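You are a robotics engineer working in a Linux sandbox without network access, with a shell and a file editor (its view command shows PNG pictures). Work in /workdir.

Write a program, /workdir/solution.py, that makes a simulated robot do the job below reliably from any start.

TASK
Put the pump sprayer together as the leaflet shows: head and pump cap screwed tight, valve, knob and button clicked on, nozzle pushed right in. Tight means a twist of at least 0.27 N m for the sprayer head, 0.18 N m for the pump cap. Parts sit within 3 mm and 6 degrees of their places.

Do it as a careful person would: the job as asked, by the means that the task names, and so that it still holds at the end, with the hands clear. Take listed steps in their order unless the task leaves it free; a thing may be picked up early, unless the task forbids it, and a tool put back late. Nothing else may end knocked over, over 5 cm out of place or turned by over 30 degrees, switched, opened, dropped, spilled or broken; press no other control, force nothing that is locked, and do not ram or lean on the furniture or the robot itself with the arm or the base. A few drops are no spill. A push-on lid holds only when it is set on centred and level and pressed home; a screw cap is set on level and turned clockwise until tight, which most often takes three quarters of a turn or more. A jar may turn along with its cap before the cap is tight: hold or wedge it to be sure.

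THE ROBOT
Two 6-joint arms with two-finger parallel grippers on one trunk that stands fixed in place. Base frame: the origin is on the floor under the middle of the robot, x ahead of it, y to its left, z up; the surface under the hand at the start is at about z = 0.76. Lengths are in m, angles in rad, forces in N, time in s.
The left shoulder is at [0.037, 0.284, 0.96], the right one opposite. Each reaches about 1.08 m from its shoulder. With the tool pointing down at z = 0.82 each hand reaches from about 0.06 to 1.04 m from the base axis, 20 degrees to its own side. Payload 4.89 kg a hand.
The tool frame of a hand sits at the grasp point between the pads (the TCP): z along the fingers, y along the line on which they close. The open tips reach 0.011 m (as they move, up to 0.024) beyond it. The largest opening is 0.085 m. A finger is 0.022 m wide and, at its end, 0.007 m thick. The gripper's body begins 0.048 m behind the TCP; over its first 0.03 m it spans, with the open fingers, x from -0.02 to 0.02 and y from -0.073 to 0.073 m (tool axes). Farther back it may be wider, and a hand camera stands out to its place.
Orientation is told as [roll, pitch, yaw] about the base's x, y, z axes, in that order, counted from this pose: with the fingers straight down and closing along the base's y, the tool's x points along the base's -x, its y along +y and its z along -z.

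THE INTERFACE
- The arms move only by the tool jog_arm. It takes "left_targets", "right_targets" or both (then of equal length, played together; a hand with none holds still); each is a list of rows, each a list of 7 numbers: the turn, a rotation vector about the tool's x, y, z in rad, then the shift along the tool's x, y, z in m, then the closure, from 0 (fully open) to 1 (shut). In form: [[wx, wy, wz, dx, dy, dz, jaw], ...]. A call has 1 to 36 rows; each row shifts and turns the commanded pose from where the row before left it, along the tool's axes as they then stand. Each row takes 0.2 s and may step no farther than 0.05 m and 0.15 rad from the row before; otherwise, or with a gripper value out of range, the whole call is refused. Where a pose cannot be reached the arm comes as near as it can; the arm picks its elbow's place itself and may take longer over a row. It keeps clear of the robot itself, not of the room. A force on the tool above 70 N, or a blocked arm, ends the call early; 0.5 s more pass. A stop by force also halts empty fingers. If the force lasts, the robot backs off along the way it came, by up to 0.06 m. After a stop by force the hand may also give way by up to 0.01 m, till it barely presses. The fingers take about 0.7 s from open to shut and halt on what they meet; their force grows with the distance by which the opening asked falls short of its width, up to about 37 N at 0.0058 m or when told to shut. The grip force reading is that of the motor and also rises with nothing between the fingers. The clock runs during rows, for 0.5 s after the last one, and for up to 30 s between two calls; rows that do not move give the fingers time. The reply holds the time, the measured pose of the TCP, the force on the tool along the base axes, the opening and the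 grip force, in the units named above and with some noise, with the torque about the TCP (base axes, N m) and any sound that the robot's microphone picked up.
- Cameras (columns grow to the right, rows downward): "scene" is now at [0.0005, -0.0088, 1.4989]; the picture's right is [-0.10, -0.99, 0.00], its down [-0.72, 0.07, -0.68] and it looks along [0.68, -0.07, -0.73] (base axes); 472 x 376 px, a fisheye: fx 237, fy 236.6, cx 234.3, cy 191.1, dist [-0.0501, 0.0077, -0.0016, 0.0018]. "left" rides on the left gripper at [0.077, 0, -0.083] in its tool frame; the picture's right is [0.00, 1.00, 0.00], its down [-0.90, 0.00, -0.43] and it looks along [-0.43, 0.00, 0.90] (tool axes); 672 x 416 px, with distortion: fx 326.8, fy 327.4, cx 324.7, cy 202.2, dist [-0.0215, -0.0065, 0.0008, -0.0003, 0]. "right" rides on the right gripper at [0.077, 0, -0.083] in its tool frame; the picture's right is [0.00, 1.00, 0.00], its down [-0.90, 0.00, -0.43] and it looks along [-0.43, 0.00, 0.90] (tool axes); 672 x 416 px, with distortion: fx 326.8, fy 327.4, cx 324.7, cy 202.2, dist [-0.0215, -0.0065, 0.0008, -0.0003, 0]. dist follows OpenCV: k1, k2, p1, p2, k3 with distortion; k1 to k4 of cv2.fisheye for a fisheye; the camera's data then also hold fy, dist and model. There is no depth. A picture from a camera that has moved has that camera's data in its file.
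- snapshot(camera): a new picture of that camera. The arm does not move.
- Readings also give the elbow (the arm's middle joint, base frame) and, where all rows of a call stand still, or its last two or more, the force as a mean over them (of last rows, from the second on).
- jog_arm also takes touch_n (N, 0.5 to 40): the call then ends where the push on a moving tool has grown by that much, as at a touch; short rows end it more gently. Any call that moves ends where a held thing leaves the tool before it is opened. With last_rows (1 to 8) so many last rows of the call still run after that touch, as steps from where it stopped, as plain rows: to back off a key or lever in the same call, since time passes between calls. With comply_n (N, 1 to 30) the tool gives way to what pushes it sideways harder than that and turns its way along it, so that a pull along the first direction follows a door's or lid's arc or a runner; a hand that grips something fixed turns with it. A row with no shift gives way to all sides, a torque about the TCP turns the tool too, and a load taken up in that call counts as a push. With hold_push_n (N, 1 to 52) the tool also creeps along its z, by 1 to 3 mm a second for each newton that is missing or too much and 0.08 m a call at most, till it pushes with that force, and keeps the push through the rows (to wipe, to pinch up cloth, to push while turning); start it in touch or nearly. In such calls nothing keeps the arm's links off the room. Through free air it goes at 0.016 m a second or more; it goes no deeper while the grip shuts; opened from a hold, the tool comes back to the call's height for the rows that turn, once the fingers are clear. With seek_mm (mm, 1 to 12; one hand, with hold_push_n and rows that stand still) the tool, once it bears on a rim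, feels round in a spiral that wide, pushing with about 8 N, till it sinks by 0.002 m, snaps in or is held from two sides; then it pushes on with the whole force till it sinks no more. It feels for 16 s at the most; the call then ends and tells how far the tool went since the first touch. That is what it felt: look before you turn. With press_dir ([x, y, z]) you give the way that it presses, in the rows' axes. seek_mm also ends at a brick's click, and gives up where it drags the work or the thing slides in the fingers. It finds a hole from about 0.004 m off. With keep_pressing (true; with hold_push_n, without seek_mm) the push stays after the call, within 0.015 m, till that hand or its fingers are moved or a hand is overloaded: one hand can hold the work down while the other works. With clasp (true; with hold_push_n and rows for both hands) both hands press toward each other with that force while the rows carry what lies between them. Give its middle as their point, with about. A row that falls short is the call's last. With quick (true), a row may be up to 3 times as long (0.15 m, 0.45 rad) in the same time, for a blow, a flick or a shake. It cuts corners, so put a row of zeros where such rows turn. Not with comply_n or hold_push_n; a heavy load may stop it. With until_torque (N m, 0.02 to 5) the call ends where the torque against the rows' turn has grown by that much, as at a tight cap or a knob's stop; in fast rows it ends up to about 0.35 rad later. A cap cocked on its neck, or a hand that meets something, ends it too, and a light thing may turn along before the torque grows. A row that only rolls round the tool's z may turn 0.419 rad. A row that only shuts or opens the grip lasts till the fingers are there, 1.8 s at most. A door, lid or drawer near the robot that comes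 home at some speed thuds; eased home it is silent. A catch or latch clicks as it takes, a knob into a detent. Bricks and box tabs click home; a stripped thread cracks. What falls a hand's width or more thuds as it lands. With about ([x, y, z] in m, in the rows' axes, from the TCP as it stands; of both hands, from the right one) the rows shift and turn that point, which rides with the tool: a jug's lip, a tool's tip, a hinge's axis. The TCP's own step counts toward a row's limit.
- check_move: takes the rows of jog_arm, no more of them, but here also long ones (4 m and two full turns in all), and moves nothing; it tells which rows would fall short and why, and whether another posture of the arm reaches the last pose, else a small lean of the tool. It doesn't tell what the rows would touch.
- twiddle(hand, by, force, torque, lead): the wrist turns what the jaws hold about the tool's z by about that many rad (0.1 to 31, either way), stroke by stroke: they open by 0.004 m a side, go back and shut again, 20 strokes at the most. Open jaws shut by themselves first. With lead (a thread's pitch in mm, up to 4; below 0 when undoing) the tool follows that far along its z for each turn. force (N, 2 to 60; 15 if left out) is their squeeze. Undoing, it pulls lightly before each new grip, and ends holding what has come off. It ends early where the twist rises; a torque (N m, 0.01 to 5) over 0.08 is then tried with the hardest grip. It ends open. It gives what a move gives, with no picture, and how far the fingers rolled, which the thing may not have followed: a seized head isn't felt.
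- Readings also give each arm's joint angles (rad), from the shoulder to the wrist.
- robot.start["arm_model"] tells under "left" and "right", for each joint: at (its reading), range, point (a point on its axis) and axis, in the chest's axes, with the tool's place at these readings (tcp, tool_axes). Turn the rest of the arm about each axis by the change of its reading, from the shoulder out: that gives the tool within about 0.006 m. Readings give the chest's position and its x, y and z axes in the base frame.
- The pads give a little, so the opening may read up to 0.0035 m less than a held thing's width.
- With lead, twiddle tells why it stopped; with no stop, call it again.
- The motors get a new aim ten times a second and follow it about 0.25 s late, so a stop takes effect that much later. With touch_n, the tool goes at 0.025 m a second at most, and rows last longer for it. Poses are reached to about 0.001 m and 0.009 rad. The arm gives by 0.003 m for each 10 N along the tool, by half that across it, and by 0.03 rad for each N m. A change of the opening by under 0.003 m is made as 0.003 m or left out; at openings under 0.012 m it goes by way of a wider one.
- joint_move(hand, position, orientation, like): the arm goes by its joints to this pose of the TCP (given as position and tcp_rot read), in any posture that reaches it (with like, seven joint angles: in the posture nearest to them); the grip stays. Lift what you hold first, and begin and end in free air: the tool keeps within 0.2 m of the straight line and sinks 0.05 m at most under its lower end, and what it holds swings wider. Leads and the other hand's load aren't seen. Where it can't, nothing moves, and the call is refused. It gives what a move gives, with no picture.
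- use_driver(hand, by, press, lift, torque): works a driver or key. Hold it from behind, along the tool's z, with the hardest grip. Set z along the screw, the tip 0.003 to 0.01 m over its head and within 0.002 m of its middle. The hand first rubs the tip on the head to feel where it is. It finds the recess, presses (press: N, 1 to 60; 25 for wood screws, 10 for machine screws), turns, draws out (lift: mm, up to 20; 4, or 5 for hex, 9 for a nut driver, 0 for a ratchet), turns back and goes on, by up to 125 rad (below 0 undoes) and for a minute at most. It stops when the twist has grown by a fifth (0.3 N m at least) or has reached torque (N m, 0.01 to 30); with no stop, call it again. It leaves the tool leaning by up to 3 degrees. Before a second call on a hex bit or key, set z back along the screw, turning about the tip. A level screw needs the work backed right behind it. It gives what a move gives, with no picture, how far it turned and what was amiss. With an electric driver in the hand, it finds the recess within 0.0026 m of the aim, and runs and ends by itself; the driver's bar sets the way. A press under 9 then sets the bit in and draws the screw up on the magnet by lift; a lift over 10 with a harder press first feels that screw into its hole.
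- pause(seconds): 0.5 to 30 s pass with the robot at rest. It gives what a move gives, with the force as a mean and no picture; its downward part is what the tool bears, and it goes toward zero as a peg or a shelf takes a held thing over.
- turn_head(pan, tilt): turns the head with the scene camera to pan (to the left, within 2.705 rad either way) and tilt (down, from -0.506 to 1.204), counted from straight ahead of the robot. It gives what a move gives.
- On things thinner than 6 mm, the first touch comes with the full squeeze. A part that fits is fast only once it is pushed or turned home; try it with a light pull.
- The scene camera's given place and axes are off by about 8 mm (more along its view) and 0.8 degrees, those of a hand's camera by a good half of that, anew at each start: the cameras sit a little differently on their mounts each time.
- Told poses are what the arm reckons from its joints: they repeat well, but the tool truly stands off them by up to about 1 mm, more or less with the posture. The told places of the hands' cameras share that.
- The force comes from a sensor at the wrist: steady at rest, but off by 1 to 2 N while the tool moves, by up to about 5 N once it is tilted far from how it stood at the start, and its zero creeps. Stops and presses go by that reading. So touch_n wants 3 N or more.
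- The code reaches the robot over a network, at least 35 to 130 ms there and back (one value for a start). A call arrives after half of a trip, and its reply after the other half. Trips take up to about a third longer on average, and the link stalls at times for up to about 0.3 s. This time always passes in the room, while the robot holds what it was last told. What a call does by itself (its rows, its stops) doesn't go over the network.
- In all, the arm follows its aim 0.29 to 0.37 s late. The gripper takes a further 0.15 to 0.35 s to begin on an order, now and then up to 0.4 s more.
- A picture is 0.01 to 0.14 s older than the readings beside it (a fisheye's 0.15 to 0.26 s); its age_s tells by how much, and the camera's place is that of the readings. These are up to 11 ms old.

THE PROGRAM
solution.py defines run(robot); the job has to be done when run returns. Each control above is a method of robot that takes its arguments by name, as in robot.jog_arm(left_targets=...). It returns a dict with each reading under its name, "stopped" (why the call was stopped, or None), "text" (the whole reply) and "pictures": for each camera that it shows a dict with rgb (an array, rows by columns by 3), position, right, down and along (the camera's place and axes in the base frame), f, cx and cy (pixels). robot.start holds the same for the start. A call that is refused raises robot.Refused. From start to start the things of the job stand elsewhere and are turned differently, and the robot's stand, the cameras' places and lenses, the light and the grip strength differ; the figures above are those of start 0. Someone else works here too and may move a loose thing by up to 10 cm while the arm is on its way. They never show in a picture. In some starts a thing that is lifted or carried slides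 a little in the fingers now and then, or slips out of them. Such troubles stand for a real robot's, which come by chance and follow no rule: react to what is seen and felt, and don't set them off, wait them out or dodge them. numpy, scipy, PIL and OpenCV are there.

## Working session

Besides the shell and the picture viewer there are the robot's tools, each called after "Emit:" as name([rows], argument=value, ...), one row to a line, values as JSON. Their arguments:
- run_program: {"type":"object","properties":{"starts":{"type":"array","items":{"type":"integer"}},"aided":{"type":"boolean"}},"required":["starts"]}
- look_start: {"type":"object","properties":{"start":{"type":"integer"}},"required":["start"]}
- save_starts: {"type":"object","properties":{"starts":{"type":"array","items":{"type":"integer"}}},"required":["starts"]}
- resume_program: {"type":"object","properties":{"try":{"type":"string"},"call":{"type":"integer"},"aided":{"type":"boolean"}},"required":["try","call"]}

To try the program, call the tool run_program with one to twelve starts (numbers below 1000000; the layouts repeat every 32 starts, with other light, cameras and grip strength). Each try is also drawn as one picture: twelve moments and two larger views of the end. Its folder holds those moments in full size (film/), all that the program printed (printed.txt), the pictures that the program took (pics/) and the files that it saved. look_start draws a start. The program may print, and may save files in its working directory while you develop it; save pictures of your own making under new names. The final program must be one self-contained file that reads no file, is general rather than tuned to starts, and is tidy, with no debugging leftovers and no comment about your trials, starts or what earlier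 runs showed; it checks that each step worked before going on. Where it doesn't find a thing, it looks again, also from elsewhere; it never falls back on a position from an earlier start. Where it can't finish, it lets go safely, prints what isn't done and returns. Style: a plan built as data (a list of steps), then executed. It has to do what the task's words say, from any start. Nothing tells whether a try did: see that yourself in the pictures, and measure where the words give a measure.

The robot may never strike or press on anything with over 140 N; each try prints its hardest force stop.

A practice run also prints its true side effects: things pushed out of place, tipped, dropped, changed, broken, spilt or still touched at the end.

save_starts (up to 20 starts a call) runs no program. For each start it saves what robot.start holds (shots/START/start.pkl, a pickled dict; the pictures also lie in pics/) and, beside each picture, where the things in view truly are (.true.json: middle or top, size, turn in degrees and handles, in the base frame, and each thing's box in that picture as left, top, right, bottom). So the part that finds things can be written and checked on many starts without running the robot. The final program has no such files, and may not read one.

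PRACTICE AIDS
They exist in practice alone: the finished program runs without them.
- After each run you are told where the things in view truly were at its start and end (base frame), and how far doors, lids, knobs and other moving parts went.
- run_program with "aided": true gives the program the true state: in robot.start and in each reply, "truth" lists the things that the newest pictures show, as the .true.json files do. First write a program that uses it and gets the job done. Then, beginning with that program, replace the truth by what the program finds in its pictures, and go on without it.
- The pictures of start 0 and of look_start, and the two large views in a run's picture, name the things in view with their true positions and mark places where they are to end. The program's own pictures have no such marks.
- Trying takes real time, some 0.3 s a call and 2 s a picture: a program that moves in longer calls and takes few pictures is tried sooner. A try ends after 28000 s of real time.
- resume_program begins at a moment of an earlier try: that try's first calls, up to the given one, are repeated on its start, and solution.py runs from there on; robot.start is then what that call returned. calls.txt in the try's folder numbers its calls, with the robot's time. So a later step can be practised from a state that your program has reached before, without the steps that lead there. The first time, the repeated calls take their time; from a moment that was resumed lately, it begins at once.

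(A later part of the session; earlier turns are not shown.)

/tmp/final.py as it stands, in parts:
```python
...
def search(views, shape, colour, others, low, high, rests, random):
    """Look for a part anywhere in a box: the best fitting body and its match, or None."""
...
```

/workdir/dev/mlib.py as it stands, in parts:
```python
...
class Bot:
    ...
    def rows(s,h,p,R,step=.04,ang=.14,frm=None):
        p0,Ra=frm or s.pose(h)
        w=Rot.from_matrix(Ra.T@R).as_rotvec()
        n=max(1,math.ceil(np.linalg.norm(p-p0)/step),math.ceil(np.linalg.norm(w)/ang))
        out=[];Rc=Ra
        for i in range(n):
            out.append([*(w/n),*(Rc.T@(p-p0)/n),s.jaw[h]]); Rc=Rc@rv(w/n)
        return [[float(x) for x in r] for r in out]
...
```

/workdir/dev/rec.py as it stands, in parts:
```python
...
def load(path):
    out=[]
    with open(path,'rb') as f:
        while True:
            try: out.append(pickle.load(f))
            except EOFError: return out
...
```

Emit:
run_program(starts=[114,115,117,118,119,120,121,122,124,125,126,127])

```text
start 114: the program ran to its end; ended at 883 s after 392 calls; force stops 0; side effects: none; picture: runs/032_start114/film.png
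truly, at the start (base frame, m): pump barrel middle [0.589, -0.018, 0.785], turned -69.0 degrees; piston rod middle [0.695, 0.26, 0.835], turned -90.0 degrees; spray nozzle middle [0.583, 0.232, 0.786], turned -180.0 degrees; relief valve middle [0.631, 0.115, 0.776], turned 174.0 degrees; sprayer head middle [0.69, -0.272, 0.815], turned -90.0 degrees; pump cap middle [0.613, -0.263, 0.78], turned 163.0 degrees; pump knob middle [0.63, -0.395, 0.783], turned -4.0 degrees; thumb button middle [0.542, 0.165, 0.775], turned -82.0 degrees; sprayer tank middle [0.68, -0.05, 0.84], turned -90.0 degrees; sprayer board middle [0.635, -0.05, 0.816], turned -90.0 degrees
truly, at the end (base frame, m): piston rod middle [0.68, -0.05, 0.93], turned -106.0 degrees; spray nozzle middle [0.68, 0.012, 0.925], turned 179.0 degrees; relief valve middle [0.64, -0.05, 0.889], turned 149.0 degrees; sprayer head middle [0.68, -0.062, 0.902], turned -90.0 degrees; pump cap middle [0.68, -0.05, 0.952], turned 171.0 degrees; pump knob middle [0.68, -0.05, 1.001], turned 24.0 degrees; thumb button middle [0.679, -0.105, 0.943], turned -134.0 degrees
truly, parts that move: trigger turns from 0 (shut) to 22 (open) degrees: -0 at the start, -0 to -0 on the way, -0 at the end; nozzle turns from 0 (shut) to 90 (open) degrees: 0 at the start, 0 to 0 on the way, 0 at the end
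The sprayer is put together.

start 115: the program ran to its end; ended at 1111 s after 471 calls; force stops 0; side effects: none; picture: runs/032_start115/film.png
truly, at the start (base frame, m): pump barrel middle [0.567, 0.001, 0.78], turned 150.0 degrees; piston rod middle [0.695, 0.26, 0.835], turned -90.0 degrees; spray nozzle middle [0.583, 0.232, 0.786], turned -180.0 degrees; relief valve middle [0.648, 0.075, 0.776], turned 68.0 degrees; sprayer head middle [0.704, -0.346, 0.794], turned 144.0 degrees; pump cap middle [0.619, -0.2, 0.78], turned -114.0 degrees; pump knob middle [0.532, -0.362, 0.783], turned 93.0 degrees; thumb button middle [0.631, 0.157, 0.775], turned 36.0 degrees; sprayer tank middle [0.68, -0.05, 0.84], turned -90.0 degrees; sprayer board middle [0.635, -0.05, 0.816], turned -90.0 degrees; sprayer leaflet middle [0.928, -0.409, 0.893], turned -85.0 degrees
truly, at the end (base frame, m): piston rod middle [0.681, -0.051, 0.93], turned -105.0 degrees; spray nozzle middle [0.681, 0.012, 0.925], turned 180.0 degrees; relief valve middle [0.641, -0.051, 0.89], turned -164.0 degrees; sprayer head middle [0.68, -0.063, 0.902], turned -91.0 degrees; pump cap middle [0.681, -0.051, 0.952], turned -120.0 degrees; pump knob middle [0.681, -0.051, 1.001], turned 121.0 degrees; thumb button middle [0.68, -0.106, 0.943], turned -71.0 degrees
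truly, parts that move: trigger turns from 0 (shut) to 22 (open) degrees: -0 at the start, -0 to -0 on the way, -0 at the end
screw the head tight: the head did not come up with the hand
click the button on: the left arm did not arrive: stopped in row 15 (left hand): the held thing left the tool; the commanded pose is now the measured one
The sprayer is put together.

start 117: the program ran to its end; ended at 1336 s after 577 calls; force stops 0; side effects: sprayer knob on the floor; picture: runs/032_start117/film.png
truly, at the start (base frame, m): pump barrel middle [0.707, -0.133, 0.78], turned -163.0 degrees; piston rod middle [0.845, 0.21, 0.835], turned -90.0 degrees; spray nozzle middle [0.734, 0.182, 0.786], turned 180.0 degrees; relief valve middle [0.799, 0.004, 0.776], turned -123.0 degrees; sprayer head middle [0.86, -0.425, 0.794], turned -85.0 degrees; pump cap middle [0.759, -0.317, 0.78], turned -108.0 degrees; pump knob middle [0.718, -0.428, 0.783], turned 85.0 degrees; thumb button middle [0.776, 0.086, 0.775], turned 47.0 degrees; sprayer tank middle [0.83, -0.1, 0.84], turned -90.0 degrees
truly, at the end (base frame, m): piston rod middle [0.83, -0.099, 0.93], turned -119.0 degrees; spray nozzle middle [0.734, 0.183, 0.786], turned 180.0 degrees; relief valve middle [0.79, -0.099, 0.889], turned -169.0 degrees; sprayer head middle [0.83, -0.111, 0.902], turned -89.0 degrees; pump cap middle [0.83, -0.099, 0.952], turned -62.0 degrees; thumb button middle [0.776, 0.086, 0.775], turned 47.0 degrees
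click the knob on: the right arm did not arrive: stopped in row 4 (right hand): the held thing left the tool; the commanded pose is now the measured one
click the knob on: the knob is nowhere to be seen
click the knob on: the knob is nowhere to be seen
click the knob on: the knob is nowhere to be seen
click the knob on: the knob is nowhere to be seen
click the knob on: the knob is nowhere to be seen
click the knob on: the knob is nowhere to be seen
click the knob on: the knob is nowhere to be seen
click the knob on: the knob is nowhere to be seen
Stopped: gave up after 9 attempts
Not done: click the knob on; click the button on; push the nozzle right in

start 118: the program ran to its end; ended at 1068 s after 425 calls; force stops 0; side effects: none; picture: runs/032_start118/film.png
truly, at the start (base frame, m): pump barrel middle [0.6, 0.113, 0.78], turned 87.0 degrees; piston rod middle [0.695, 0.31, 0.835], turned -90.0 degrees; spray nozzle middle [0.584, 0.282, 0.786], turned 180.0 degrees; relief valve middle [0.534, 0.139, 0.776], turned -27.0 degrees; sprayer head middle [0.668, -0.3, 0.794], turned -78.0 degrees; pump cap middle [0.564, -0.173, 0.78], turned -99.0 degrees; pump knob middle [0.567, -0.331, 0.783], turned -25.0 degrees; thumb button middle [0.641, 0.217, 0.775], turned -124.0 degrees; sprayer tank middle [0.68, 0.0, 0.84], turned -90.0 degrees; sprayer board middle [0.635, 0.0, 0.816], turned -90.0 degrees
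truly, at the end (base frame, m): piston rod middle [0.681, -0.001, 0.93], turned -117.0 degrees; spray nozzle middle [0.679, 0.062, 0.925], turned -178.0 degrees; relief valve middle [0.641, -0.001, 0.889], turned 168.0 degrees; sprayer head middle [0.681, -0.013, 0.902], turned -88.0 degrees; pump cap middle [0.681, -0.001, 0.952], turned -100.0 degrees; pump knob middle [0.681, -0.001, 1.001], turned 15.0 degrees; thumb button middle [0.683, -0.056, 0.943], turned -58.0 degrees
truly, parts that move: trigger turns from 0 (shut) to 22 (open) degrees: -0 at the start, -0 to -0 on the way, -0 at the end
The sprayer is put together.

start 119: the program ran to its end; ended at 1040 s after 436 calls; force stops 0; side effects: none; picture: runs/032_start119/film.png
truly, at the start (base frame, m): pump barrel middle [0.652, 0.105, 0.78], turned 103.0 degrees; piston rod middle [0.795, 0.36, 0.835], turned -90.0 degrees; spray nozzle middle [0.684, 0.332, 0.786], turned 180.0 degrees; relief valve middle [0.655, 0.2, 0.776], turned -69.0 degrees; sprayer head middle [0.75, -0.143, 0.794], turned -86.0 degrees; pump cap middle [0.657, -0.103, 0.78], turned -176.0 degrees; pump knob middle [0.617, -0.232, 0.783], turned 93.0 degrees; thumb button middle [0.712, 0.221, 0.775], turned 83.0 degrees; sprayer tank middle [0.78, 0.05, 0.84], turned -90.0 degrees; sprayer board middle [0.735, 0.05, 0.816], turned -90.0 degrees
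truly, at the end (base frame, m): piston rod middle [0.781, 0.049, 0.93], turned -88.0 degrees; spray nozzle middle [0.779, 0.112, 0.925], turned -178.0 degrees; relief valve middle [0.741, 0.049, 0.889], turned 175.0 degrees; sprayer head middle [0.781, 0.037, 0.902], turned -89.0 degrees; pump cap middle [0.781, 0.049, 0.952], turned -150.0 degrees; pump knob middle [0.781, 0.049, 1.001], turned 126.0 degrees; thumb button middle [0.782, -0.006, 0.943], turned -11.0 degrees
truly, parts that move: trigger turns from 0 (shut) to 22 (open) degrees: -0 at the start, -0 to -0 on the way, -0 at the end
screw the head tight: the head did not come up with the hand
The sprayer is put together.

start 120: the program ran to its end; ended at 985 s after 412 calls; force stops 0; side effects: none; picture: runs/032_start120/film.png
truly, at the start (base frame, m): pump barrel middle [0.859, 0.223, 0.78], turned 167.0 degrees; piston rod middle [0.795, 0.26, 0.835], turned -90.0 degrees; spray nozzle middle [0.683, 0.233, 0.786], turned -180.0 degrees; relief valve middle [0.731, 0.052, 0.776], turned 175.0 degrees; sprayer head middle [0.767, -0.35, 0.794], turned 115.0 degrees; pump cap middle [0.675, -0.105, 0.78], turned -2.0 degrees; pump knob middle [0.649, -0.323, 0.783], turned -78.0 degrees; thumb button middle [0.712, 0.137, 0.775], turned 77.0 degrees; sprayer tank middle [0.78, -0.05, 0.84], turned -90.0 degrees; sprayer board middle [0.735, -0.05, 0.816], turned -90.0 degrees
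truly, at the end (base frame, m): piston rod middle [0.781, -0.051, 0.93], turned -122.0 degrees; spray nozzle middle [0.779, 0.012, 0.925], turned -178.0 degrees; relief valve middle [0.741, -0.051, 0.889], turned 142.0 degrees; sprayer head middle [0.781, -0.063, 0.902], turned -88.0 degrees; pump cap middle [0.781, -0.051, 0.952], turned 2.0 degrees; pump knob middle [0.781, -0.051, 1.001], turned -48.0 degrees; thumb button middle [0.783, -0.106, 0.943], turned -11.0 degrees
truly, parts that move: trigger turns from 0 (shut) to 22 (open) degrees: -0 at the start, -0 to -0 on the way, -0 at the end; nozzle turns from 0 (shut) to 90 (open) degrees: 0 at the start, 0 to 0 on the way, 0 at the end
The sprayer is put together.

start 121: the program ran to its end; ended at 1437 s after 660 calls; force stops 0; side effects: none; picture: runs/032_start121/film.png
truly, at the start (base frame, m): pump barrel middle [0.588, 0.01, 0.78], turned 135.0 degrees; piston rod middle [0.695, 0.26, 0.835], turned -90.0 degrees; spray nozzle middle [0.584, 0.232, 0.786], turned 180.0 degrees; relief valve middle [0.53, 0.106, 0.776], turned -17.0 degrees; sprayer head middle [0.615, -0.309, 0.794], turned -78.0 degrees; pump cap middle [0.523, -0.222, 0.78], turned 39.0 degrees; pump knob middle [0.521, -0.311, 0.783], turned 177.0 degrees; thumb button middle [0.513, 0.15, 0.775], turned -66.0 degrees; sprayer tank middle [0.68, -0.05, 0.84], turned -90.0 degrees; sprayer board middle [0.635, -0.05, 0.816], turned -90.0 degrees; sprayer leaflet middle [0.92, -0.407, 0.893], turned -87.0 degrees
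truly, at the end (base frame, m): pump barrel middle [0.68, -0.049, 0.869], turned 86.0 degrees; piston rod middle [0.68, -0.049, 0.93], turned -119.0 degrees; spray nozzle middle [0.584, 0.232, 0.786], turned -178.0 degrees; relief valve middle [0.64, -0.049, 0.888], turned -130.0 degrees; sprayer head middle [0.68, -0.062, 0.902], turned -89.0 degrees; pump cap middle [0.151, 0.099, 0.058], turned 44.0 degrees; pump knob middle [0.521, -0.311, 0.783], turned 177.0 degrees; thumb button middle [0.513, 0.15, 0.775], turned -66.0 degrees
truly, parts that move: trigger turns from 0 (shut) to 22 (open) degrees: -0 at the start, -0 to -0 on the way, -0 at the end
click the valve on: the valve has moved
screw the pump cap tight: the right arm did not arrive: stopped in row 7 (right hand): the held thing left the tool; the commanded pose is now the measured one
screw the pump cap tight: the cap is nowhere to be seen
screw the pump cap tight: the cap is nowhere to be seen
screw the pump cap tight: the cap is nowhere to be seen
screw the pump cap tight: the cap is nowhere to be seen
screw the pump cap tight: the cap is nowhere to be seen
screw the pump cap tight: the cap is nowhere to be seen
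screw the pump cap tight: the cap is nowhere to be seen
screw the pump cap tight: the cap is nowhere to be seen
Stopped: gave up after 9 attempts
Not done: screw the pump cap tight; click the knob on; click the button on; push the nozzle right in

start 122: the program ran to its end; ended at 1082 s after 439 calls; force stops 0; side effects: none; picture: runs/032_start122/film.png
truly, at the start (base frame, m): pump barrel middle [0.628, 0.118, 0.78], turned 8.0 degrees; piston rod middle [0.795, 0.36, 0.835], turned -90.0 degrees; spray nozzle middle [0.684, 0.332, 0.786], turned 180.0 degrees; relief valve middle [0.801, 0.149, 0.776], turned 49.0 degrees; sprayer head middle [0.813, -0.211, 0.795], turned 33.0 degrees; pump cap middle [0.604, -0.079, 0.778], turned 38.0 degrees; pump knob middle [0.612, -0.193, 0.783], turned 47.0 degrees; thumb button middle [0.649, 0.245, 0.775], turned 106.0 degrees; sprayer tank middle [0.78, 0.05, 0.84], turned -90.0 degrees; sprayer board middle [0.735, 0.05, 0.816], turned -90.0 degrees
truly, at the end (base frame, m): piston rod middle [0.781, 0.05, 0.93], turned -109.0 degrees; spray nozzle middle [0.781, 0.112, 0.925], turned -180.0 degrees; relief valve middle [0.741, 0.049, 0.889], turned -147.0 degrees; sprayer head middle [0.781, 0.037, 0.902], turned -90.0 degrees; pump cap middle [0.781, 0.049, 0.952], turned 10.0 degrees; pump knob middle [0.781, 0.05, 1.001], turned 72.0 degrees; thumb button middle [0.78, -0.006, 0.943], turned 43.0 degrees
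truly, parts that move: trigger turns from 0 (shut) to 22 (open) degrees: -0 at the start, -0 to -0 on the way, -0 at the end
screw the head tight: the head is not where it was
The sprayer is put together.

start 124: the program ran to its end; ended at 1123 s after 471 calls; force stops 0; side effects: none; picture: runs/032_start124/film.png
truly, at the start (base frame, m): pump barrel middle [0.613, 0.08, 0.78], turned 63.0 degrees; piston rod middle [0.795, 0.31, 0.835], turned -90.0 degrees; spray nozzle middle [0.684, 0.282, 0.786], turned 180.0 degrees; relief valve middle [0.717, 0.17, 0.776], turned -85.0 degrees; sprayer head middle [0.767, -0.155, 0.794], turned -152.0 degrees; pump cap middle [0.652, -0.121, 0.78], turned 65.0 degrees; pump knob middle [0.657, -0.194, 0.783], turned 75.0 degrees; thumb button middle [0.652, 0.222, 0.775], turned -45.0 degrees
truly, at the end (base frame, m): piston rod middle [0.779, -0.001, 0.93], turned -105.0 degrees; spray nozzle middle [0.778, 0.062, 0.925], turned -179.0 degrees; relief valve middle [0.739, -0.001, 0.889], turned 26.0 degrees; sprayer head middle [0.779, -0.013, 0.902], turned -89.0 degrees; pump cap middle [0.779, -0.001, 0.952], turned 59.0 degrees; pump knob middle [0.779, -0.001, 1.001], turned 95.0 degrees; thumb button middle [0.78, -0.056, 0.943], turned -140.0 degrees
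truly, parts that move: trigger turns from 0 (shut) to 22 (open) degrees: -0 at the start, -0 to -0 on the way, -0 at the end
click the valve on: the left arm did not arrive: stopped in row 6 (left hand): the held thing left the tool; the commanded pose is now the measured one
screw the head tight: the head did not come up with the hand
The sprayer is put together.

start 125: the program ran to its end; ended at 1496 s after 628 calls; force stops 0; side effects: none; picture: runs/032_start125/film.png
truly, at the start (base frame, m): pump barrel middle [0.591, 0.257, 0.78], turned 49.0 degrees; piston rod middle [0.695, 0.21, 0.835], turned -90.0 degrees; spray nozzle middle [0.584, 0.182, 0.786], turned 180.0 degrees; relief valve middle [0.611, 0.016, 0.776], turned -154.0 degrees; sprayer head middle [0.676, -0.413, 0.794], turned 169.0 degrees; pump cap middle [0.62, -0.26, 0.78], turned 33.0 degrees; pump knob middle [0.542, -0.317, 0.783], turned -176.0 degrees; thumb button middle [0.636, 0.13, 0.775], turned 59.0 degrees; sprayer leaflet middle [0.889, -0.46, 0.893], turned -92.0 degrees; sprayer tank middle [0.68, -0.1, 0.84], turned -90.0 degrees; sprayer board middle [0.635, -0.1, 0.816], turned -90.0 degrees
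truly, at the end (base frame, m): pump barrel middle [0.68, -0.101, 0.869], turned 83.0 degrees; piston rod middle [0.646, 0.07, 0.775], turned -154.0 degrees; spray nozzle middle [0.584, 0.182, 0.786], turned 180.0 degrees; relief valve middle [0.64, -0.1, 0.889], turned 147.0 degrees; sprayer head middle [0.68, -0.113, 0.902], turned -91.0 degrees; pump cap middle [0.62, -0.26, 0.78], turned 33.0 degrees; pump knob middle [0.542, -0.317, 0.783], turned -176.0 degrees; thumb button middle [0.695, -0.42, 0.775], turned 32.0 degrees
truly, parts that move: trigger turns from 0 (shut) to 22 (open) degrees: -0 at the start, -0 to -0 on the way, -0 at the end
put the rod in: the left arm did not arrive: stopped in row 15 (left hand): the held thing left the tool; the commanded pose is now the measured one
put the rod in: the rod cannot be gripped so that it could be put on
put the rod in: the rod has moved
put the rod in: the rod cannot be gripped so that it could be put on
put the rod in: the rod cannot be gripped so that it could be put on
put the rod in: the rod cannot be gripped so that it could be put on
put the rod in: the rod cannot be gripped so that it could be put on
put the rod in: the rod cannot be gripped so that it could be put on
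put the rod in: the rod cannot be gripped so that it could be put on
Stopped: gave up after 9 attempts
Not done: put the rod in; screw the pump cap tight; click the knob on; click the button on; push the nozzle right in

start 126: the program ran to its end; ended at 1165 s after 473 calls; force stops 0; side effects: none; picture: runs/032_start126/film.png
truly, at the start (base frame, m): pump barrel middle [0.718, 0.359, 0.78], turned 79.0 degrees; piston rod middle [0.745, 0.31, 0.835], turned -90.0 degrees; spray nozzle middle [0.634, 0.282, 0.786], turned 180.0 degrees; relief valve middle [0.646, 0.115, 0.776], turned 51.0 degrees; sprayer head middle [0.779, -0.301, 0.794], turned 104.0 degrees; pump cap middle [0.742, -0.135, 0.78], turned -51.0 degrees; pump knob middle [0.668, -0.324, 0.783], turned 20.0 degrees; thumb button middle [0.695, 0.234, 0.775], turned -143.0 degrees; sprayer tank middle [0.73, 0.0, 0.84], turned -90.0 degrees; sprayer board middle [0.685, 0.0, 0.816], turned -90.0 degrees
truly, at the end (base frame, m): piston rod middle [0.729, 0.0, 0.93], turned -89.0 degrees; spray nozzle middle [0.727, 0.063, 0.925], turned -178.0 degrees; relief valve middle [0.689, 0.001, 0.889], turned 160.0 degrees; sprayer head middle [0.729, -0.012, 0.902], turned -88.0 degrees; pump cap middle [0.729, 0.0, 0.952], turned -85.0 degrees; pump knob middle [0.729, 0.0, 1.001], turned 31.0 degrees; thumb button middle [0.731, -0.055, 0.943], turned 119.0 degrees
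truly, parts that move: trigger turns from 0 (shut) to 22 (open) degrees: -0 at the start, -0 to -0 on the way, -0 at the end; nozzle turns from 0 (shut) to 90 (open) degrees: 0 at the start, 0 to 0 on the way, 0 at the end
screw the head tight: the right arm did not arrive: stopped in row 13 (right hand): the held thing left the tool; the commanded pose is now the measured one
screw the pump cap tight: the cap does not go on
screw the pump cap tight: the cap does not go on
The sprayer is put together.

start 127: the program ran to its end; ended at 944 s after 408 calls; force stops 0; side effects: none; picture: runs/032_start127/film.png
truly, at the start (base frame, m): pump barrel middle [0.543, -0.052, 0.781], turned -103.0 degrees; piston rod middle [0.695, 0.26, 0.835], turned -90.0 degrees; spray nozzle middle [0.584, 0.232, 0.786], turned 180.0 degrees; relief valve middle [0.544, 0.062, 0.776], turned -59.0 degrees; sprayer head middle [0.651, -0.389, 0.794], turned 169.0 degrees; pump cap middle [0.604, -0.195, 0.78], turned 107.0 degrees; pump knob middle [0.517, -0.235, 0.783], turned 158.0 degrees; thumb button middle [0.622, 0.137, 0.775], turned 102.0 degrees; sprayer tank middle [0.68, -0.05, 0.84], turned -90.0 degrees; sprayer leaflet middle [0.903, -0.408, 0.893], turned -87.0 degrees; sprayer board middle [0.635, -0.05, 0.816], turned -90.0 degrees
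truly, at the end (base frame, m): piston rod middle [0.68, -0.05, 0.93], turned -123.0 degrees; spray nozzle middle [0.68, 0.013, 0.925], turned -179.0 degrees; relief valve middle [0.64, -0.05, 0.889], turned -170.0 degrees; sprayer head middle [0.68, -0.062, 0.902], turned -90.0 degrees; pump cap middle [0.68, -0.05, 0.952], turned 138.0 degrees; pump knob middle [0.68, -0.049, 1.001], turned 169.0 degrees; thumb button middle [0.681, -0.105, 0.943], turned 23.0 degrees
truly, parts that move: trigger turns from 0 (shut) to 22 (open) degrees: -0 at the start, -0 to -0 on the way, -0 at the end
The sprayer is put together.
```

```bash
cd /workdir; cat dev/lg.sh; for s in 117 121 125; do echo == $s; grep -n -B14 -A3 "left the tool" runs/032_start$s/log.txt | cut -c1-220 | grep -v "refit board" | tail -22; done
```

```text
#!/bin/bash
# lg.sh folder [from [to]] : the log without the fits
awk -v a=${2:-0} -v b=${3:-99999} '$1+0>=a && $1+0<=b' runs/$1/log.txt | grep -v -e " refit " -e TRUTH -e '^ \[' | sed -e 's/stopped in row \([0-9]*\) (\w* hand): /R\1 /' -e 's/the force on the tool changed.*/touch/' -e 's/  */ /g' | cut -c1-${W:-200}
== 117
153- 295  700   refit knob 2 0.94+0.00/380
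154- 295  700   refit knob 2 0.94+2.40/380 0.94+2.38/380 0.78+2.32/434 0.94+2.38/380 0.42+2.40/400 0.24+2.31/318 0.24+2.36/357 0.33+2.28/382 0.27+2.18/333 0.42+2.15/307
155- 295  700   refit knob 2 0.94+0.00/380
156- 295  700   refit knob 2 0.94+0.05/378 0.94+0.00/380
157- 295  700  lies knob [ 717.6 -427.1  770.1] tilt 0.2
158- 295  700  grasp knob right w 42+18 slant 15 lean 15 cost 1.11 short 0 1
159- 297  704   refit knob 1 0.95+0.00/189
160- 297  704   refit knob 3 0.96+0.00/567
161- 299  709  gripped knob gap 41.5 [-0.1  0.   0.3] [-0.4  0.3 -0.2] [ 0.2 -0.1 -0.7] None
162- 301  712   refit knob 1 0.67-0.03/148
163- 301  712   refit knob 1 0.68+0.04/149 0.68+0.04/149 0.68+0.00/149
164- 301  712   refit knob 1 0.68+0.00/147 0.69+0.00/147 0.19+0.00/154 0.12+0.00/185 0.70+0.00/147 0.52+0.00/155 0.24+0.00/163 0.15+0.00/179 0.68+0.00/147 0.50+0.00/151 0.38+0.00/155 0.11+0.00/172
165- 301  712  in hand knob [ 2.9 -2.1 -1.  -0.4  1.6 -0.3] 0.68
166: 302  714 TROUBLE knob the right arm did not arrive: stopped in row 4 (right hand): the held thing left the tool; the commanded pose is now the measured one | stopped in row 4 (right hand): the held thing left the to
168- 322  760   refit nozzle 8 0.85+0.00/617
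169- 322  760   refit button 8 0.84+0.00/433
== 121
140- 258  622   refit cap 2 0.77+0.00/276
141- 258  622   refit cap 2 0.77+2.28/276 0.76+2.26/276 0.47+2.38/382 0.76+2.26/276 0.22+2.38/381 0.25+2.32/329 0.27+2.33/330 0.30+2.25/275 0.29+2.32/329 0.25+2.32/328
142- 258  622   refit cap 2 0.77+0.00/276
143- 258  622   refit cap 2 0.76+0.05/275 0.77+0.00/276
144- 258  622  lies cap [ 523.3 -222.3  768.7] tilt 0.1
145- 258  622  grasp cap right w 43+18 slant 0 lean 0 cost 0.97 short 6 1
146- 260  625   refit cap 1 0.68+0.00/138
147- 260  625   refit cap 3 0.75+0.00/413
148- 262  630  gripped cap gap 42.9 [ 0.3  0.2 -0. ] [ 0.2 -0.1  0.1] [ 0.3 -0.3 -0.2] None
149- 264  632   refit cap 1 0.62+0.00/131
150- 264  632   refit cap 1 0.62+0.04/131 0.62+0.04/131 0.62+0.00/130
151- 264  632   refit cap 1 0.62+0.00/130 0.62+0.00/130 0.41+0.00/99 0.16+0.00/129 0.42+0.00/102 0.42+0.00/103 0.42+0.00/102 0.41+0.00/101 0.62+0.00/129 0.62+0.00/129 0.62+0.00/131 0.15+0.00/137
152- 264  632  in hand cap [-0.3  0.3  0.  -0.2 -0.4 -0.3] 0.62
153: 265  635 TROUBLE cap the right arm did not arrive: stopped in row 7 (right hand): the held thing left the tool; the commanded pose is now the measured one | stopped in row 7 (right hand): the held thing left the too
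155- 289  683   refit nozzle 10 0.81+0.00/755
156- 289  683   refit knob 10 0.90+0.00/1070
== 125
91- 183  438  set on barrel [27.6  0.4  0. ] goal 28.0 [-0.7  1.1 -1.5] 
93- 189  450   refit barrel 2 0.77+0.00/242
94- 189  450  inspect barrel [0.6 0.4 0.7]
95- 189  450 ===== put the rod in
97- 194  465   refit rod 2 0.91+0.00/132
98- 194  465  lies rod [696.7 208.9 767.7] tilt 0.4
99- 194  465  grasp rod left w 8+18 slant 0 lean 0 cost 0.90 short 0 1
100- 196  471   refit rod 1 0.86+0.00/66
101- 196  471   refit rod 3 0.91+0.00/198
102- 198  476  gripped rod gap 8.1 [-0.3 -0.1  0. ] [ 0.6 -0.   0.2] [-0.7  0.  -0.6] None
103- 200  479   refit rod 1 0.87+0.00/134
104- 200  479  in hand rod [-3.  -2.   0.   0.4 -0.4  0. ] 0.87
105: 201  484 TROUBLE rod the left arm did not arrive: stopped in row 15 (left hand): the held thing left the tool; the commanded pose is now the measured one | stopped in row 15 (left hand): the held thing left the tool
107- 213  508   refit rod 4 0.32+0.00/110 0.26+0.00/382
108- 213  508  search rod 0.25/157 [ 1.   0.1 -0.   0.5 -0.1  1. ]
```

```bash
cd /workdir
cat > dev/drops.py <<'E'
"""where the hand was, and how it moved, when something left the fingers"""
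import sys,pickle,glob,re,numpy as np
np.set_printoptions(precision=3,suppress=True,linewidth=200)
for d in sys.argv[1:]:
    try: f=open(d+'/rec.pkl','rb')
    except Exception: continue
    prev=None;n=0
    while True:
        try: name,k,r=pickle.load(f)
        except Exception: break
        if r.get('stopped') and 'left the tool' in r['stopped']:
            h='left' if '(left' in r['stopped'] else 'right'; rows=np.array(k[h+'_targets']); i=int(re.search(r'row (\d+)',r['stopped']).group(1))
            print(d[5:],n,h,'row',i,'/',len(rows),'from',np.array(prev[h+'_position']),'at',np.array(r[h+'_position']),'rot',np.array(r[h+'_tcp_rot']),'v %.2f w %.2f'%(np.linalg.norm(rows[i-1,3:6])/.2,np.linalg.norm(rows[i-1,:3])/.2),'gap %.1f'%(prev[h+'_finger_gap']*1e3),re.findall(r'heard: (.*)',r['text']))
        prev=r;n+=1
E
python dev/drops.py runs/032_* runs/030_* runs/031_* runs/027_* | cut -c1-260
```

```text
032_start115 93 right row 5 / 5 from [ 0.651 -0.347  0.818] at [ 0.651 -0.347  0.863] rot [-0.001  0.174 -0.817] v 0.00 w 0.00 gap 53.9 []Traceback (most recent call last):
  File "/workdir/dev/drops.py", line 13, in <module>
    print(d[5:],n,h,'row',i,'/',len(rows),'from',np.array(prev[h+'_position']),'at',np.array(r[h+'_position']),'rot',np.array(r[h+'_tcp_rot']),'v %.2f w %.2f'%(np.linalg.norm(rows[i-1,3:6])/.2,np.linalg.norm(rows[i-1,:3])/.2),'gap %.1f'%(prev[h+'_finger_gap']*1e3),re.findall(r'heard: (.*)',r['text']))
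                                                          ~~~~^^^^^^^^^^^^^^^
KeyError: 'left_position'
```

```bash
cd /workdir; W=190 dev/lg.sh 032_start125 200 700 | head -70; for s in 115 119 124; do echo == $s; W=190 dev/lg.sh 032_start$s 0 700 | grep -B4 -A3 "did not come up"; done
```

```text
 200 479 in hand rod [-3. -2. 0. 0.4 -0.4 0. ] 0.87
 201 484 TROUBLE rod the left arm did not arrive: R15 the held thing left the tool; the commanded pose is now the measured one | stopped in row 15 (left hand): the held thing left the tool; 
 213 508 search rod 0.25/157 [ 1. 0.1 -0. 0.5 -0.1 1. ]
 235 559 search rod 0.63/539 [-0.5 0.9 -0.1 0.7 0. 0.8]
 240 576 lies rod [675.7 11.2 779.2] tilt 95.8
 244 589 lies button [636.7 129.5 768.5] tilt 0.0
 244 589 grasp button right w 19+18 slant 15 lean 15 cost 2.52 short 1 1
 249 606 gripped button gap 18.8 [ 0.2 -0.2 0.8] [ 0.1 -0.5 -0.2] [-0.3 0.7 -1.4] None
 259 633 lies rod [675.8 11.4 778.6] tilt 93.8
 259 633 TROUBLE rod the rod cannot be gripped so that it could be put on | None ['thud']
 280 685 search rod 0.59/543 [-0.5 0.9 -0.1 0.7 0. 0.8]
 285 699 lies rod [675.7 12.1 778. ] tilt 84.4
 285 699 grasp rod right w 8+18 slant 60 lean 24 cost 1.05 short 0 1
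 288 708 TROUBLE rod the rod has moved | None ['thud']
 310 757 search rod 0.45/426 [-0. -1. -0. 0.5 0.1 0.8]
 316 770 search rod 0.24/488 [-0.9 -0. 0.4 0.5 0.1 0.8]
 340 814 search rod 0.59/839 [-0.5 0.9 -0.1 0.7 0. 0.8]
 345 834 lies rod [676.1 11.3 778.7] tilt 97.8
 345 834 TROUBLE rod the rod cannot be gripped so that it could be put on | None ['thud']
 366 885 search rod 0.42/421 [ 0.1 -1. 0.2 0.5 0.2 0.7]
 372 898 search rod 0.17/254 [ 1. 0.1 -0.2 0.3 0.1 0.8]
 396 942 search rod 0.61/838 [-0.5 0.9 -0.1 0.7 0. 0.8]
 401 961 lies rod [675.8 11.2 778.7] tilt 97.6
 401 961 TROUBLE rod the rod cannot be gripped so that it could be put on | None ['thud']
 422 1010 search rod 0.43/424 [ 0.1 -1. 0.2 0.5 0.2 0.7]
 428 1024 search rod 0.21/161 [0. 0.7 0.7 0.4 0. 0.8]
 452 1068 search rod 0.62/839 [-0.5 0.9 -0.1 0.7 0. 0.8]
 457 1090 lies rod [675.6 11.2 778.6] tilt 96.3
 457 1090 TROUBLE rod the rod cannot be gripped so that it could be put on | None ['thud']
 478 1140 search rod 0.37/400 [-0.2 0.9 -0.4 0.5 0.1 0.8]
 484 1153 search rod 0.18/257 [ 1. 0. -0.2 0.3 0.1 0.8]
 508 1198 search rod 0.60/830 [-0.5 0.9 -0.1 0.7 0. 0.8]
 513 1220 lies rod [675.5 11.3 778.7] tilt 96.3
 513 1220 TROUBLE rod the rod cannot be gripped so that it could be put on | None ['thud']
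 534 1272 search rod 0.33/204 [-1. -0. 0. 0.4 0.1 0.8]
 540 1285 search rod 0.35/309 [0.8 0.5 0.3 0.2 0. 0.8]
 564 1330 search rod 0.60/833 [-0.5 0.9 -0.1 0.7 0. 0.8]
 569 1351 lies rod [675.7 11.2 779.1] tilt 95.6
 569 1351 TROUBLE rod the rod cannot be gripped so that it could be put on | None ['thud']
 591 1403 search rod 0.42/417 [ 0.1 -1. 0.3 0.5 0.2 0.7]
 597 1417 search rod 0.20/226 [1. 0.1 0.2 0.3 0.1 0.8]
 621 1461 search rod 0.60/842 [-0.5 0.9 -0.1 0.7 0. 0.8]
 626 1483 lies rod [675.5 11.2 779.3] tilt 95.9
 626 1483 TROUBLE rod the rod cannot be gripped so that it could be put on | None ['thud']
 628 1496 END real 2267 s cpu 198
== 115
 79 225 gripped head gap 18.0 [-0. 0.2 1.1] [-0.1 -0. 0.2] [-0.3 -0.4 1.6] None
 88 246 lies head [ 641.3 -337.6 780.5] tilt 24.8
 88 246 grasp head right w 54+18 slant 15 lean 10 cost 0.95 short 8 1
 92 261 gripped head gap 53.9 [0.5 0.3 0.7] [ 0. -0.2 0.2] [0.2 0. 0.4] None
 93 263 TROUBLE head the head did not come up with the hand | R5 the held thing left the tool; the commanded pose is now the measured one []
 117 312 search head 0.75/2406 [ 0.3 -0.3 0.9 0.7 -0.3 0.8]
 121 324 lies head [ 652.1 -347.6 780.4] tilt 24.5
 121 324 grasp head right w 54+18 slant 15 lean 9 cost 0.75 short 8 1
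== 119
 80 230 gripped head gap 17.9 [-0. 0. 1.] [-0.3 -0.2 0. ] [-0.5 -0.8 2.9] None
 89 254 lies head [ 715.8 -200.8 780.8] tilt 24.4
 89 254 grasp head right w 54+18 slant 15 lean 9 cost 1.06 short 8 1
 93 267 gripped head gap 54.0 [0.2 0.1 0.3] [-0.2 0.3 -0.2] [0. 0.3 0.6] None
 94 269 TROUBLE head the head did not come up with the hand | R5 the held thing left the tool; the commanded pose is now the measured one []
 118 321 search head 0.65/2518 [ 0. -0.4 0.9 0.7 -0.2 0.8]
 122 333 lies head [ 716.2 -202.3 780.6] tilt 24.2
 122 333 grasp head right w 54+18 slant 15 lean 9 cost 1.34 short 8 1
== 124
 116 326 gripped head gap 18.2 [0. 0.3 0.1] [ 0.2 -0.5 0.1] [ 0.9 -0.4 0.6] None
 125 350 lies head [ 742.3 -321.2 780.7] tilt 24.5
 125 350 grasp head right w 54+18 slant 15 lean 9 cost 0.93 short 8 1
 129 361 gripped head gap 54.1 [-0. 0.2 0.2] [0.6 0.2 0.4] [-0.5 -0.3 1.2] None
 130 363 TROUBLE head the head did not come up with the hand | R4 the held thing left the tool; the commanded pose is now the measured one []
 155 416 search head 0.76/2167 [ 0.4 -0.1 0.9 0.8 -0.3 0.8]
 159 428 lies head [ 754.4 -319.1 780.9] tilt 24.5
 159 428 grasp head right w 54+18 slant 15 lean 9 cost 0.97 short 8 1
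```

View /workdir/runs/032_start125/film.png

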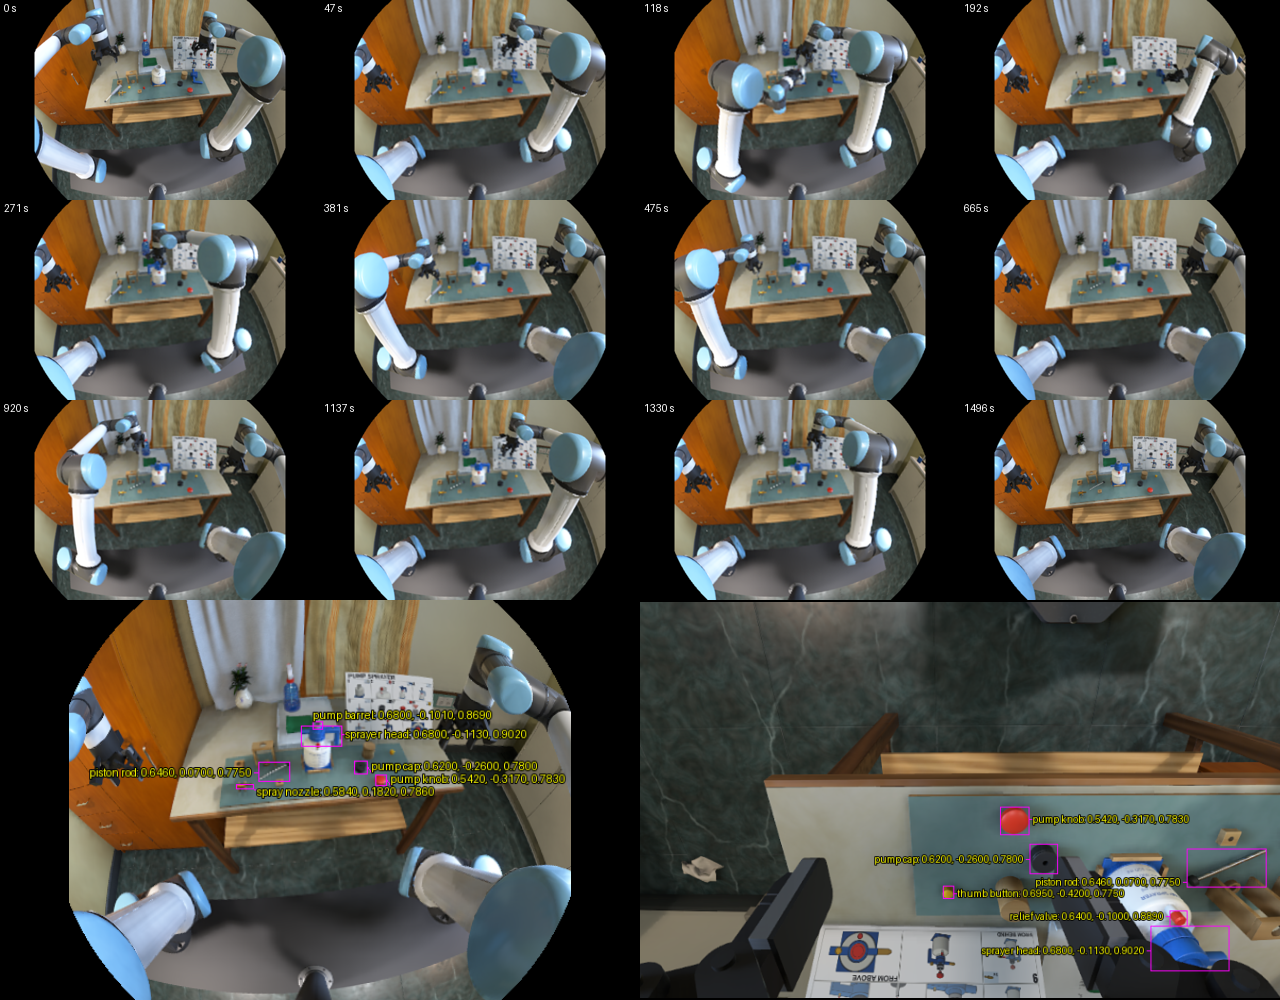

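```bash
cd /workdir; sed -i "s/        prev=r;n+=1/        prev=r if 'left_position' in r else prev;n+=1/" dev/drops.py; python dev/drops.py runs/032_* runs/030_* runs/031_* runs/027_* 2>&1 | cut -c1-200; grep -c "" runs/032_start117/calls.txt; sed -n 298,304p runs/032_start117/calls.txt | cut -c1-200
```

```text
032_start115 93 right row 5 / 5 from [ 0.651 -0.347  0.818] at [ 0.651 -0.347  0.863] rot [-0.001  0.174 -0.817] v 0.00 w 0.00 gap 53.9 []
032_start115 380 left row 15 / 27 from [0.635 0.157 0.843] at [0.576 0.028 1.042] rot [-0.004 -0.209 -0.871] v 0.11 w 0.63 gap 18.8 ['thud']
032_start117 302 right row 4 / 13 from [ 0.715 -0.426  0.846] at [ 0.74  -0.352  0.896] rot [-0.002 -0.267 -0.103] v 0.18 w 0.13 gap 41.5 []
032_start119 94 right row 5 / 5 from [ 0.716 -0.214  0.817] at [ 0.715 -0.214  0.862] rot [ 0.     0.162 -1.583] v 0.00 w 0.00 gap 54.0 []
032_start121 265 right row 7 / 14 from [ 0.524 -0.222  0.841] at [ 0.594 -0.144  1.033] rot [-0.007  0.004  0.215] v 0.17 w 0.03 gap 42.9 ['thud']
032_start124 37 left row 6 / 25 from [0.713 0.181 0.841] at [0.712 0.18  0.937] rot [ 0.    -0.522 -1.177] v 0.09 w 0.08 gap 15.8 []
032_start124 130 right row 4 / 5 from [ 0.756 -0.321  0.818] at [ 0.755 -0.321  0.855] rot [-0.002  0.164 -0.028] v 0.04 w 0.00 gap 54.1 []
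032_start124 132 right row 4 / 6 from [ 0.755 -0.321  0.856] at [ 0.761 -0.321  0.889] rot [-0.002  0.164 -0.03 ] v 0.07 w 0.00 gap 0.0 []
032_start125 201 left row 15 / 19 from [0.696 0.21  0.949] at [ 0.682 -0.073  1.126] rot [ 0.    -0.012 -0.499] v 0.19 w 0.34 gap 8.1 ['thud']
032_start126 68 right row 13 / 18 from [ 0.781 -0.313  0.85 ] at [ 0.619 -0.194  0.893] rot [ 0.217  0.    -0.755] v 0.06 w 0.33 gap 57.2 []
030_start40 169 left row 5 / 5 from [ 0.521 -0.083  0.8  ] at [ 0.521 -0.083  0.845] rot [ 0.003  0.229 -1.53 ] v 0.00 w 0.00 gap 32.0 []
030_start44 366 left row 5 / 27 from [0.671 0.242 0.839] at [0.671 0.242 0.974] rot [0.002 0.    0.412] v 0.18 w 0.00 gap 18.7 ['thud']
030_start44 517 right row 4 / 18 from [ 0.626 -0.22   0.842] at [ 0.651 -0.182  0.916] rot [-0.016  0.189  0.044] v 0.13 w 0.66 gap 18.7 []
031_start53 570 left row 9 / 14 from [ 0.821 -0.094  1.055] at [ 0.698 -0.174  0.993] rot [-0.007 -0.536 -0.529] v 0.18 w 0.01 gap 42.8 ['thud']
031_start54 463 right row 8 / 15 from [ 0.546 -0.262  0.843] at [ 0.614 -0.122  0.957] rot [-0.351 -0.305  1.078] v 0.14 w 0.63 gap 41.3 ['thud']
031_start55 319 right row 17 / 19 from [ 0.72  -0.104  0.949] at [ 0.733 -0.197  0.872] rot [-0.305  0.065  0.864] v 0.04 w 0.33 gap 54.8 []
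031_start55 364 left row 9 / 36 from [ 0.691 -0.156  0.934] at [ 0.683 -0.143  0.914] rot [ 0.956 -0.12  -1.371] v 0.01 w 0.66 gap 48.4 []
031_start61 488 right row 13 / 18 from [ 0.541 -0.061  0.837] at [ 0.574 -0.337  0.839] rot [ 0.049  0.108 -0.432] v 0.12 w 0.61 gap 18.9 []
027_start46 68 right row 3 / 5 from [ 0.772 -0.072  0.818] at [ 0.772 -0.073  0.857] rot [-0.111  0.145  1.096] v 0.07 w 0.00 gap 52.4 []
027_start46 69 right row 2 / 3 from [ 0.772 -0.073  0.857] at [ 0.772 -0.073  0.857] rot [-0.111  0.145  1.096] v 0.00 w 0.00 gap 0.0 []
027_start52 169 right row 3 / 5 from [ 0.523 -0.051  0.8  ] at [ 0.524 -0.051  0.836] rot [0.    0.225 2.313] v 0.07 w 0.00 gap 32.0 []
577
298 707.4 s jog_arm
299 709.4 s jog_arm
300 712.1 s jog_arm
301 712.2 s snapshot
302 713.8 s jog_arm
303 715.1 s jog_arm
304 717.0 s jog_arm
```

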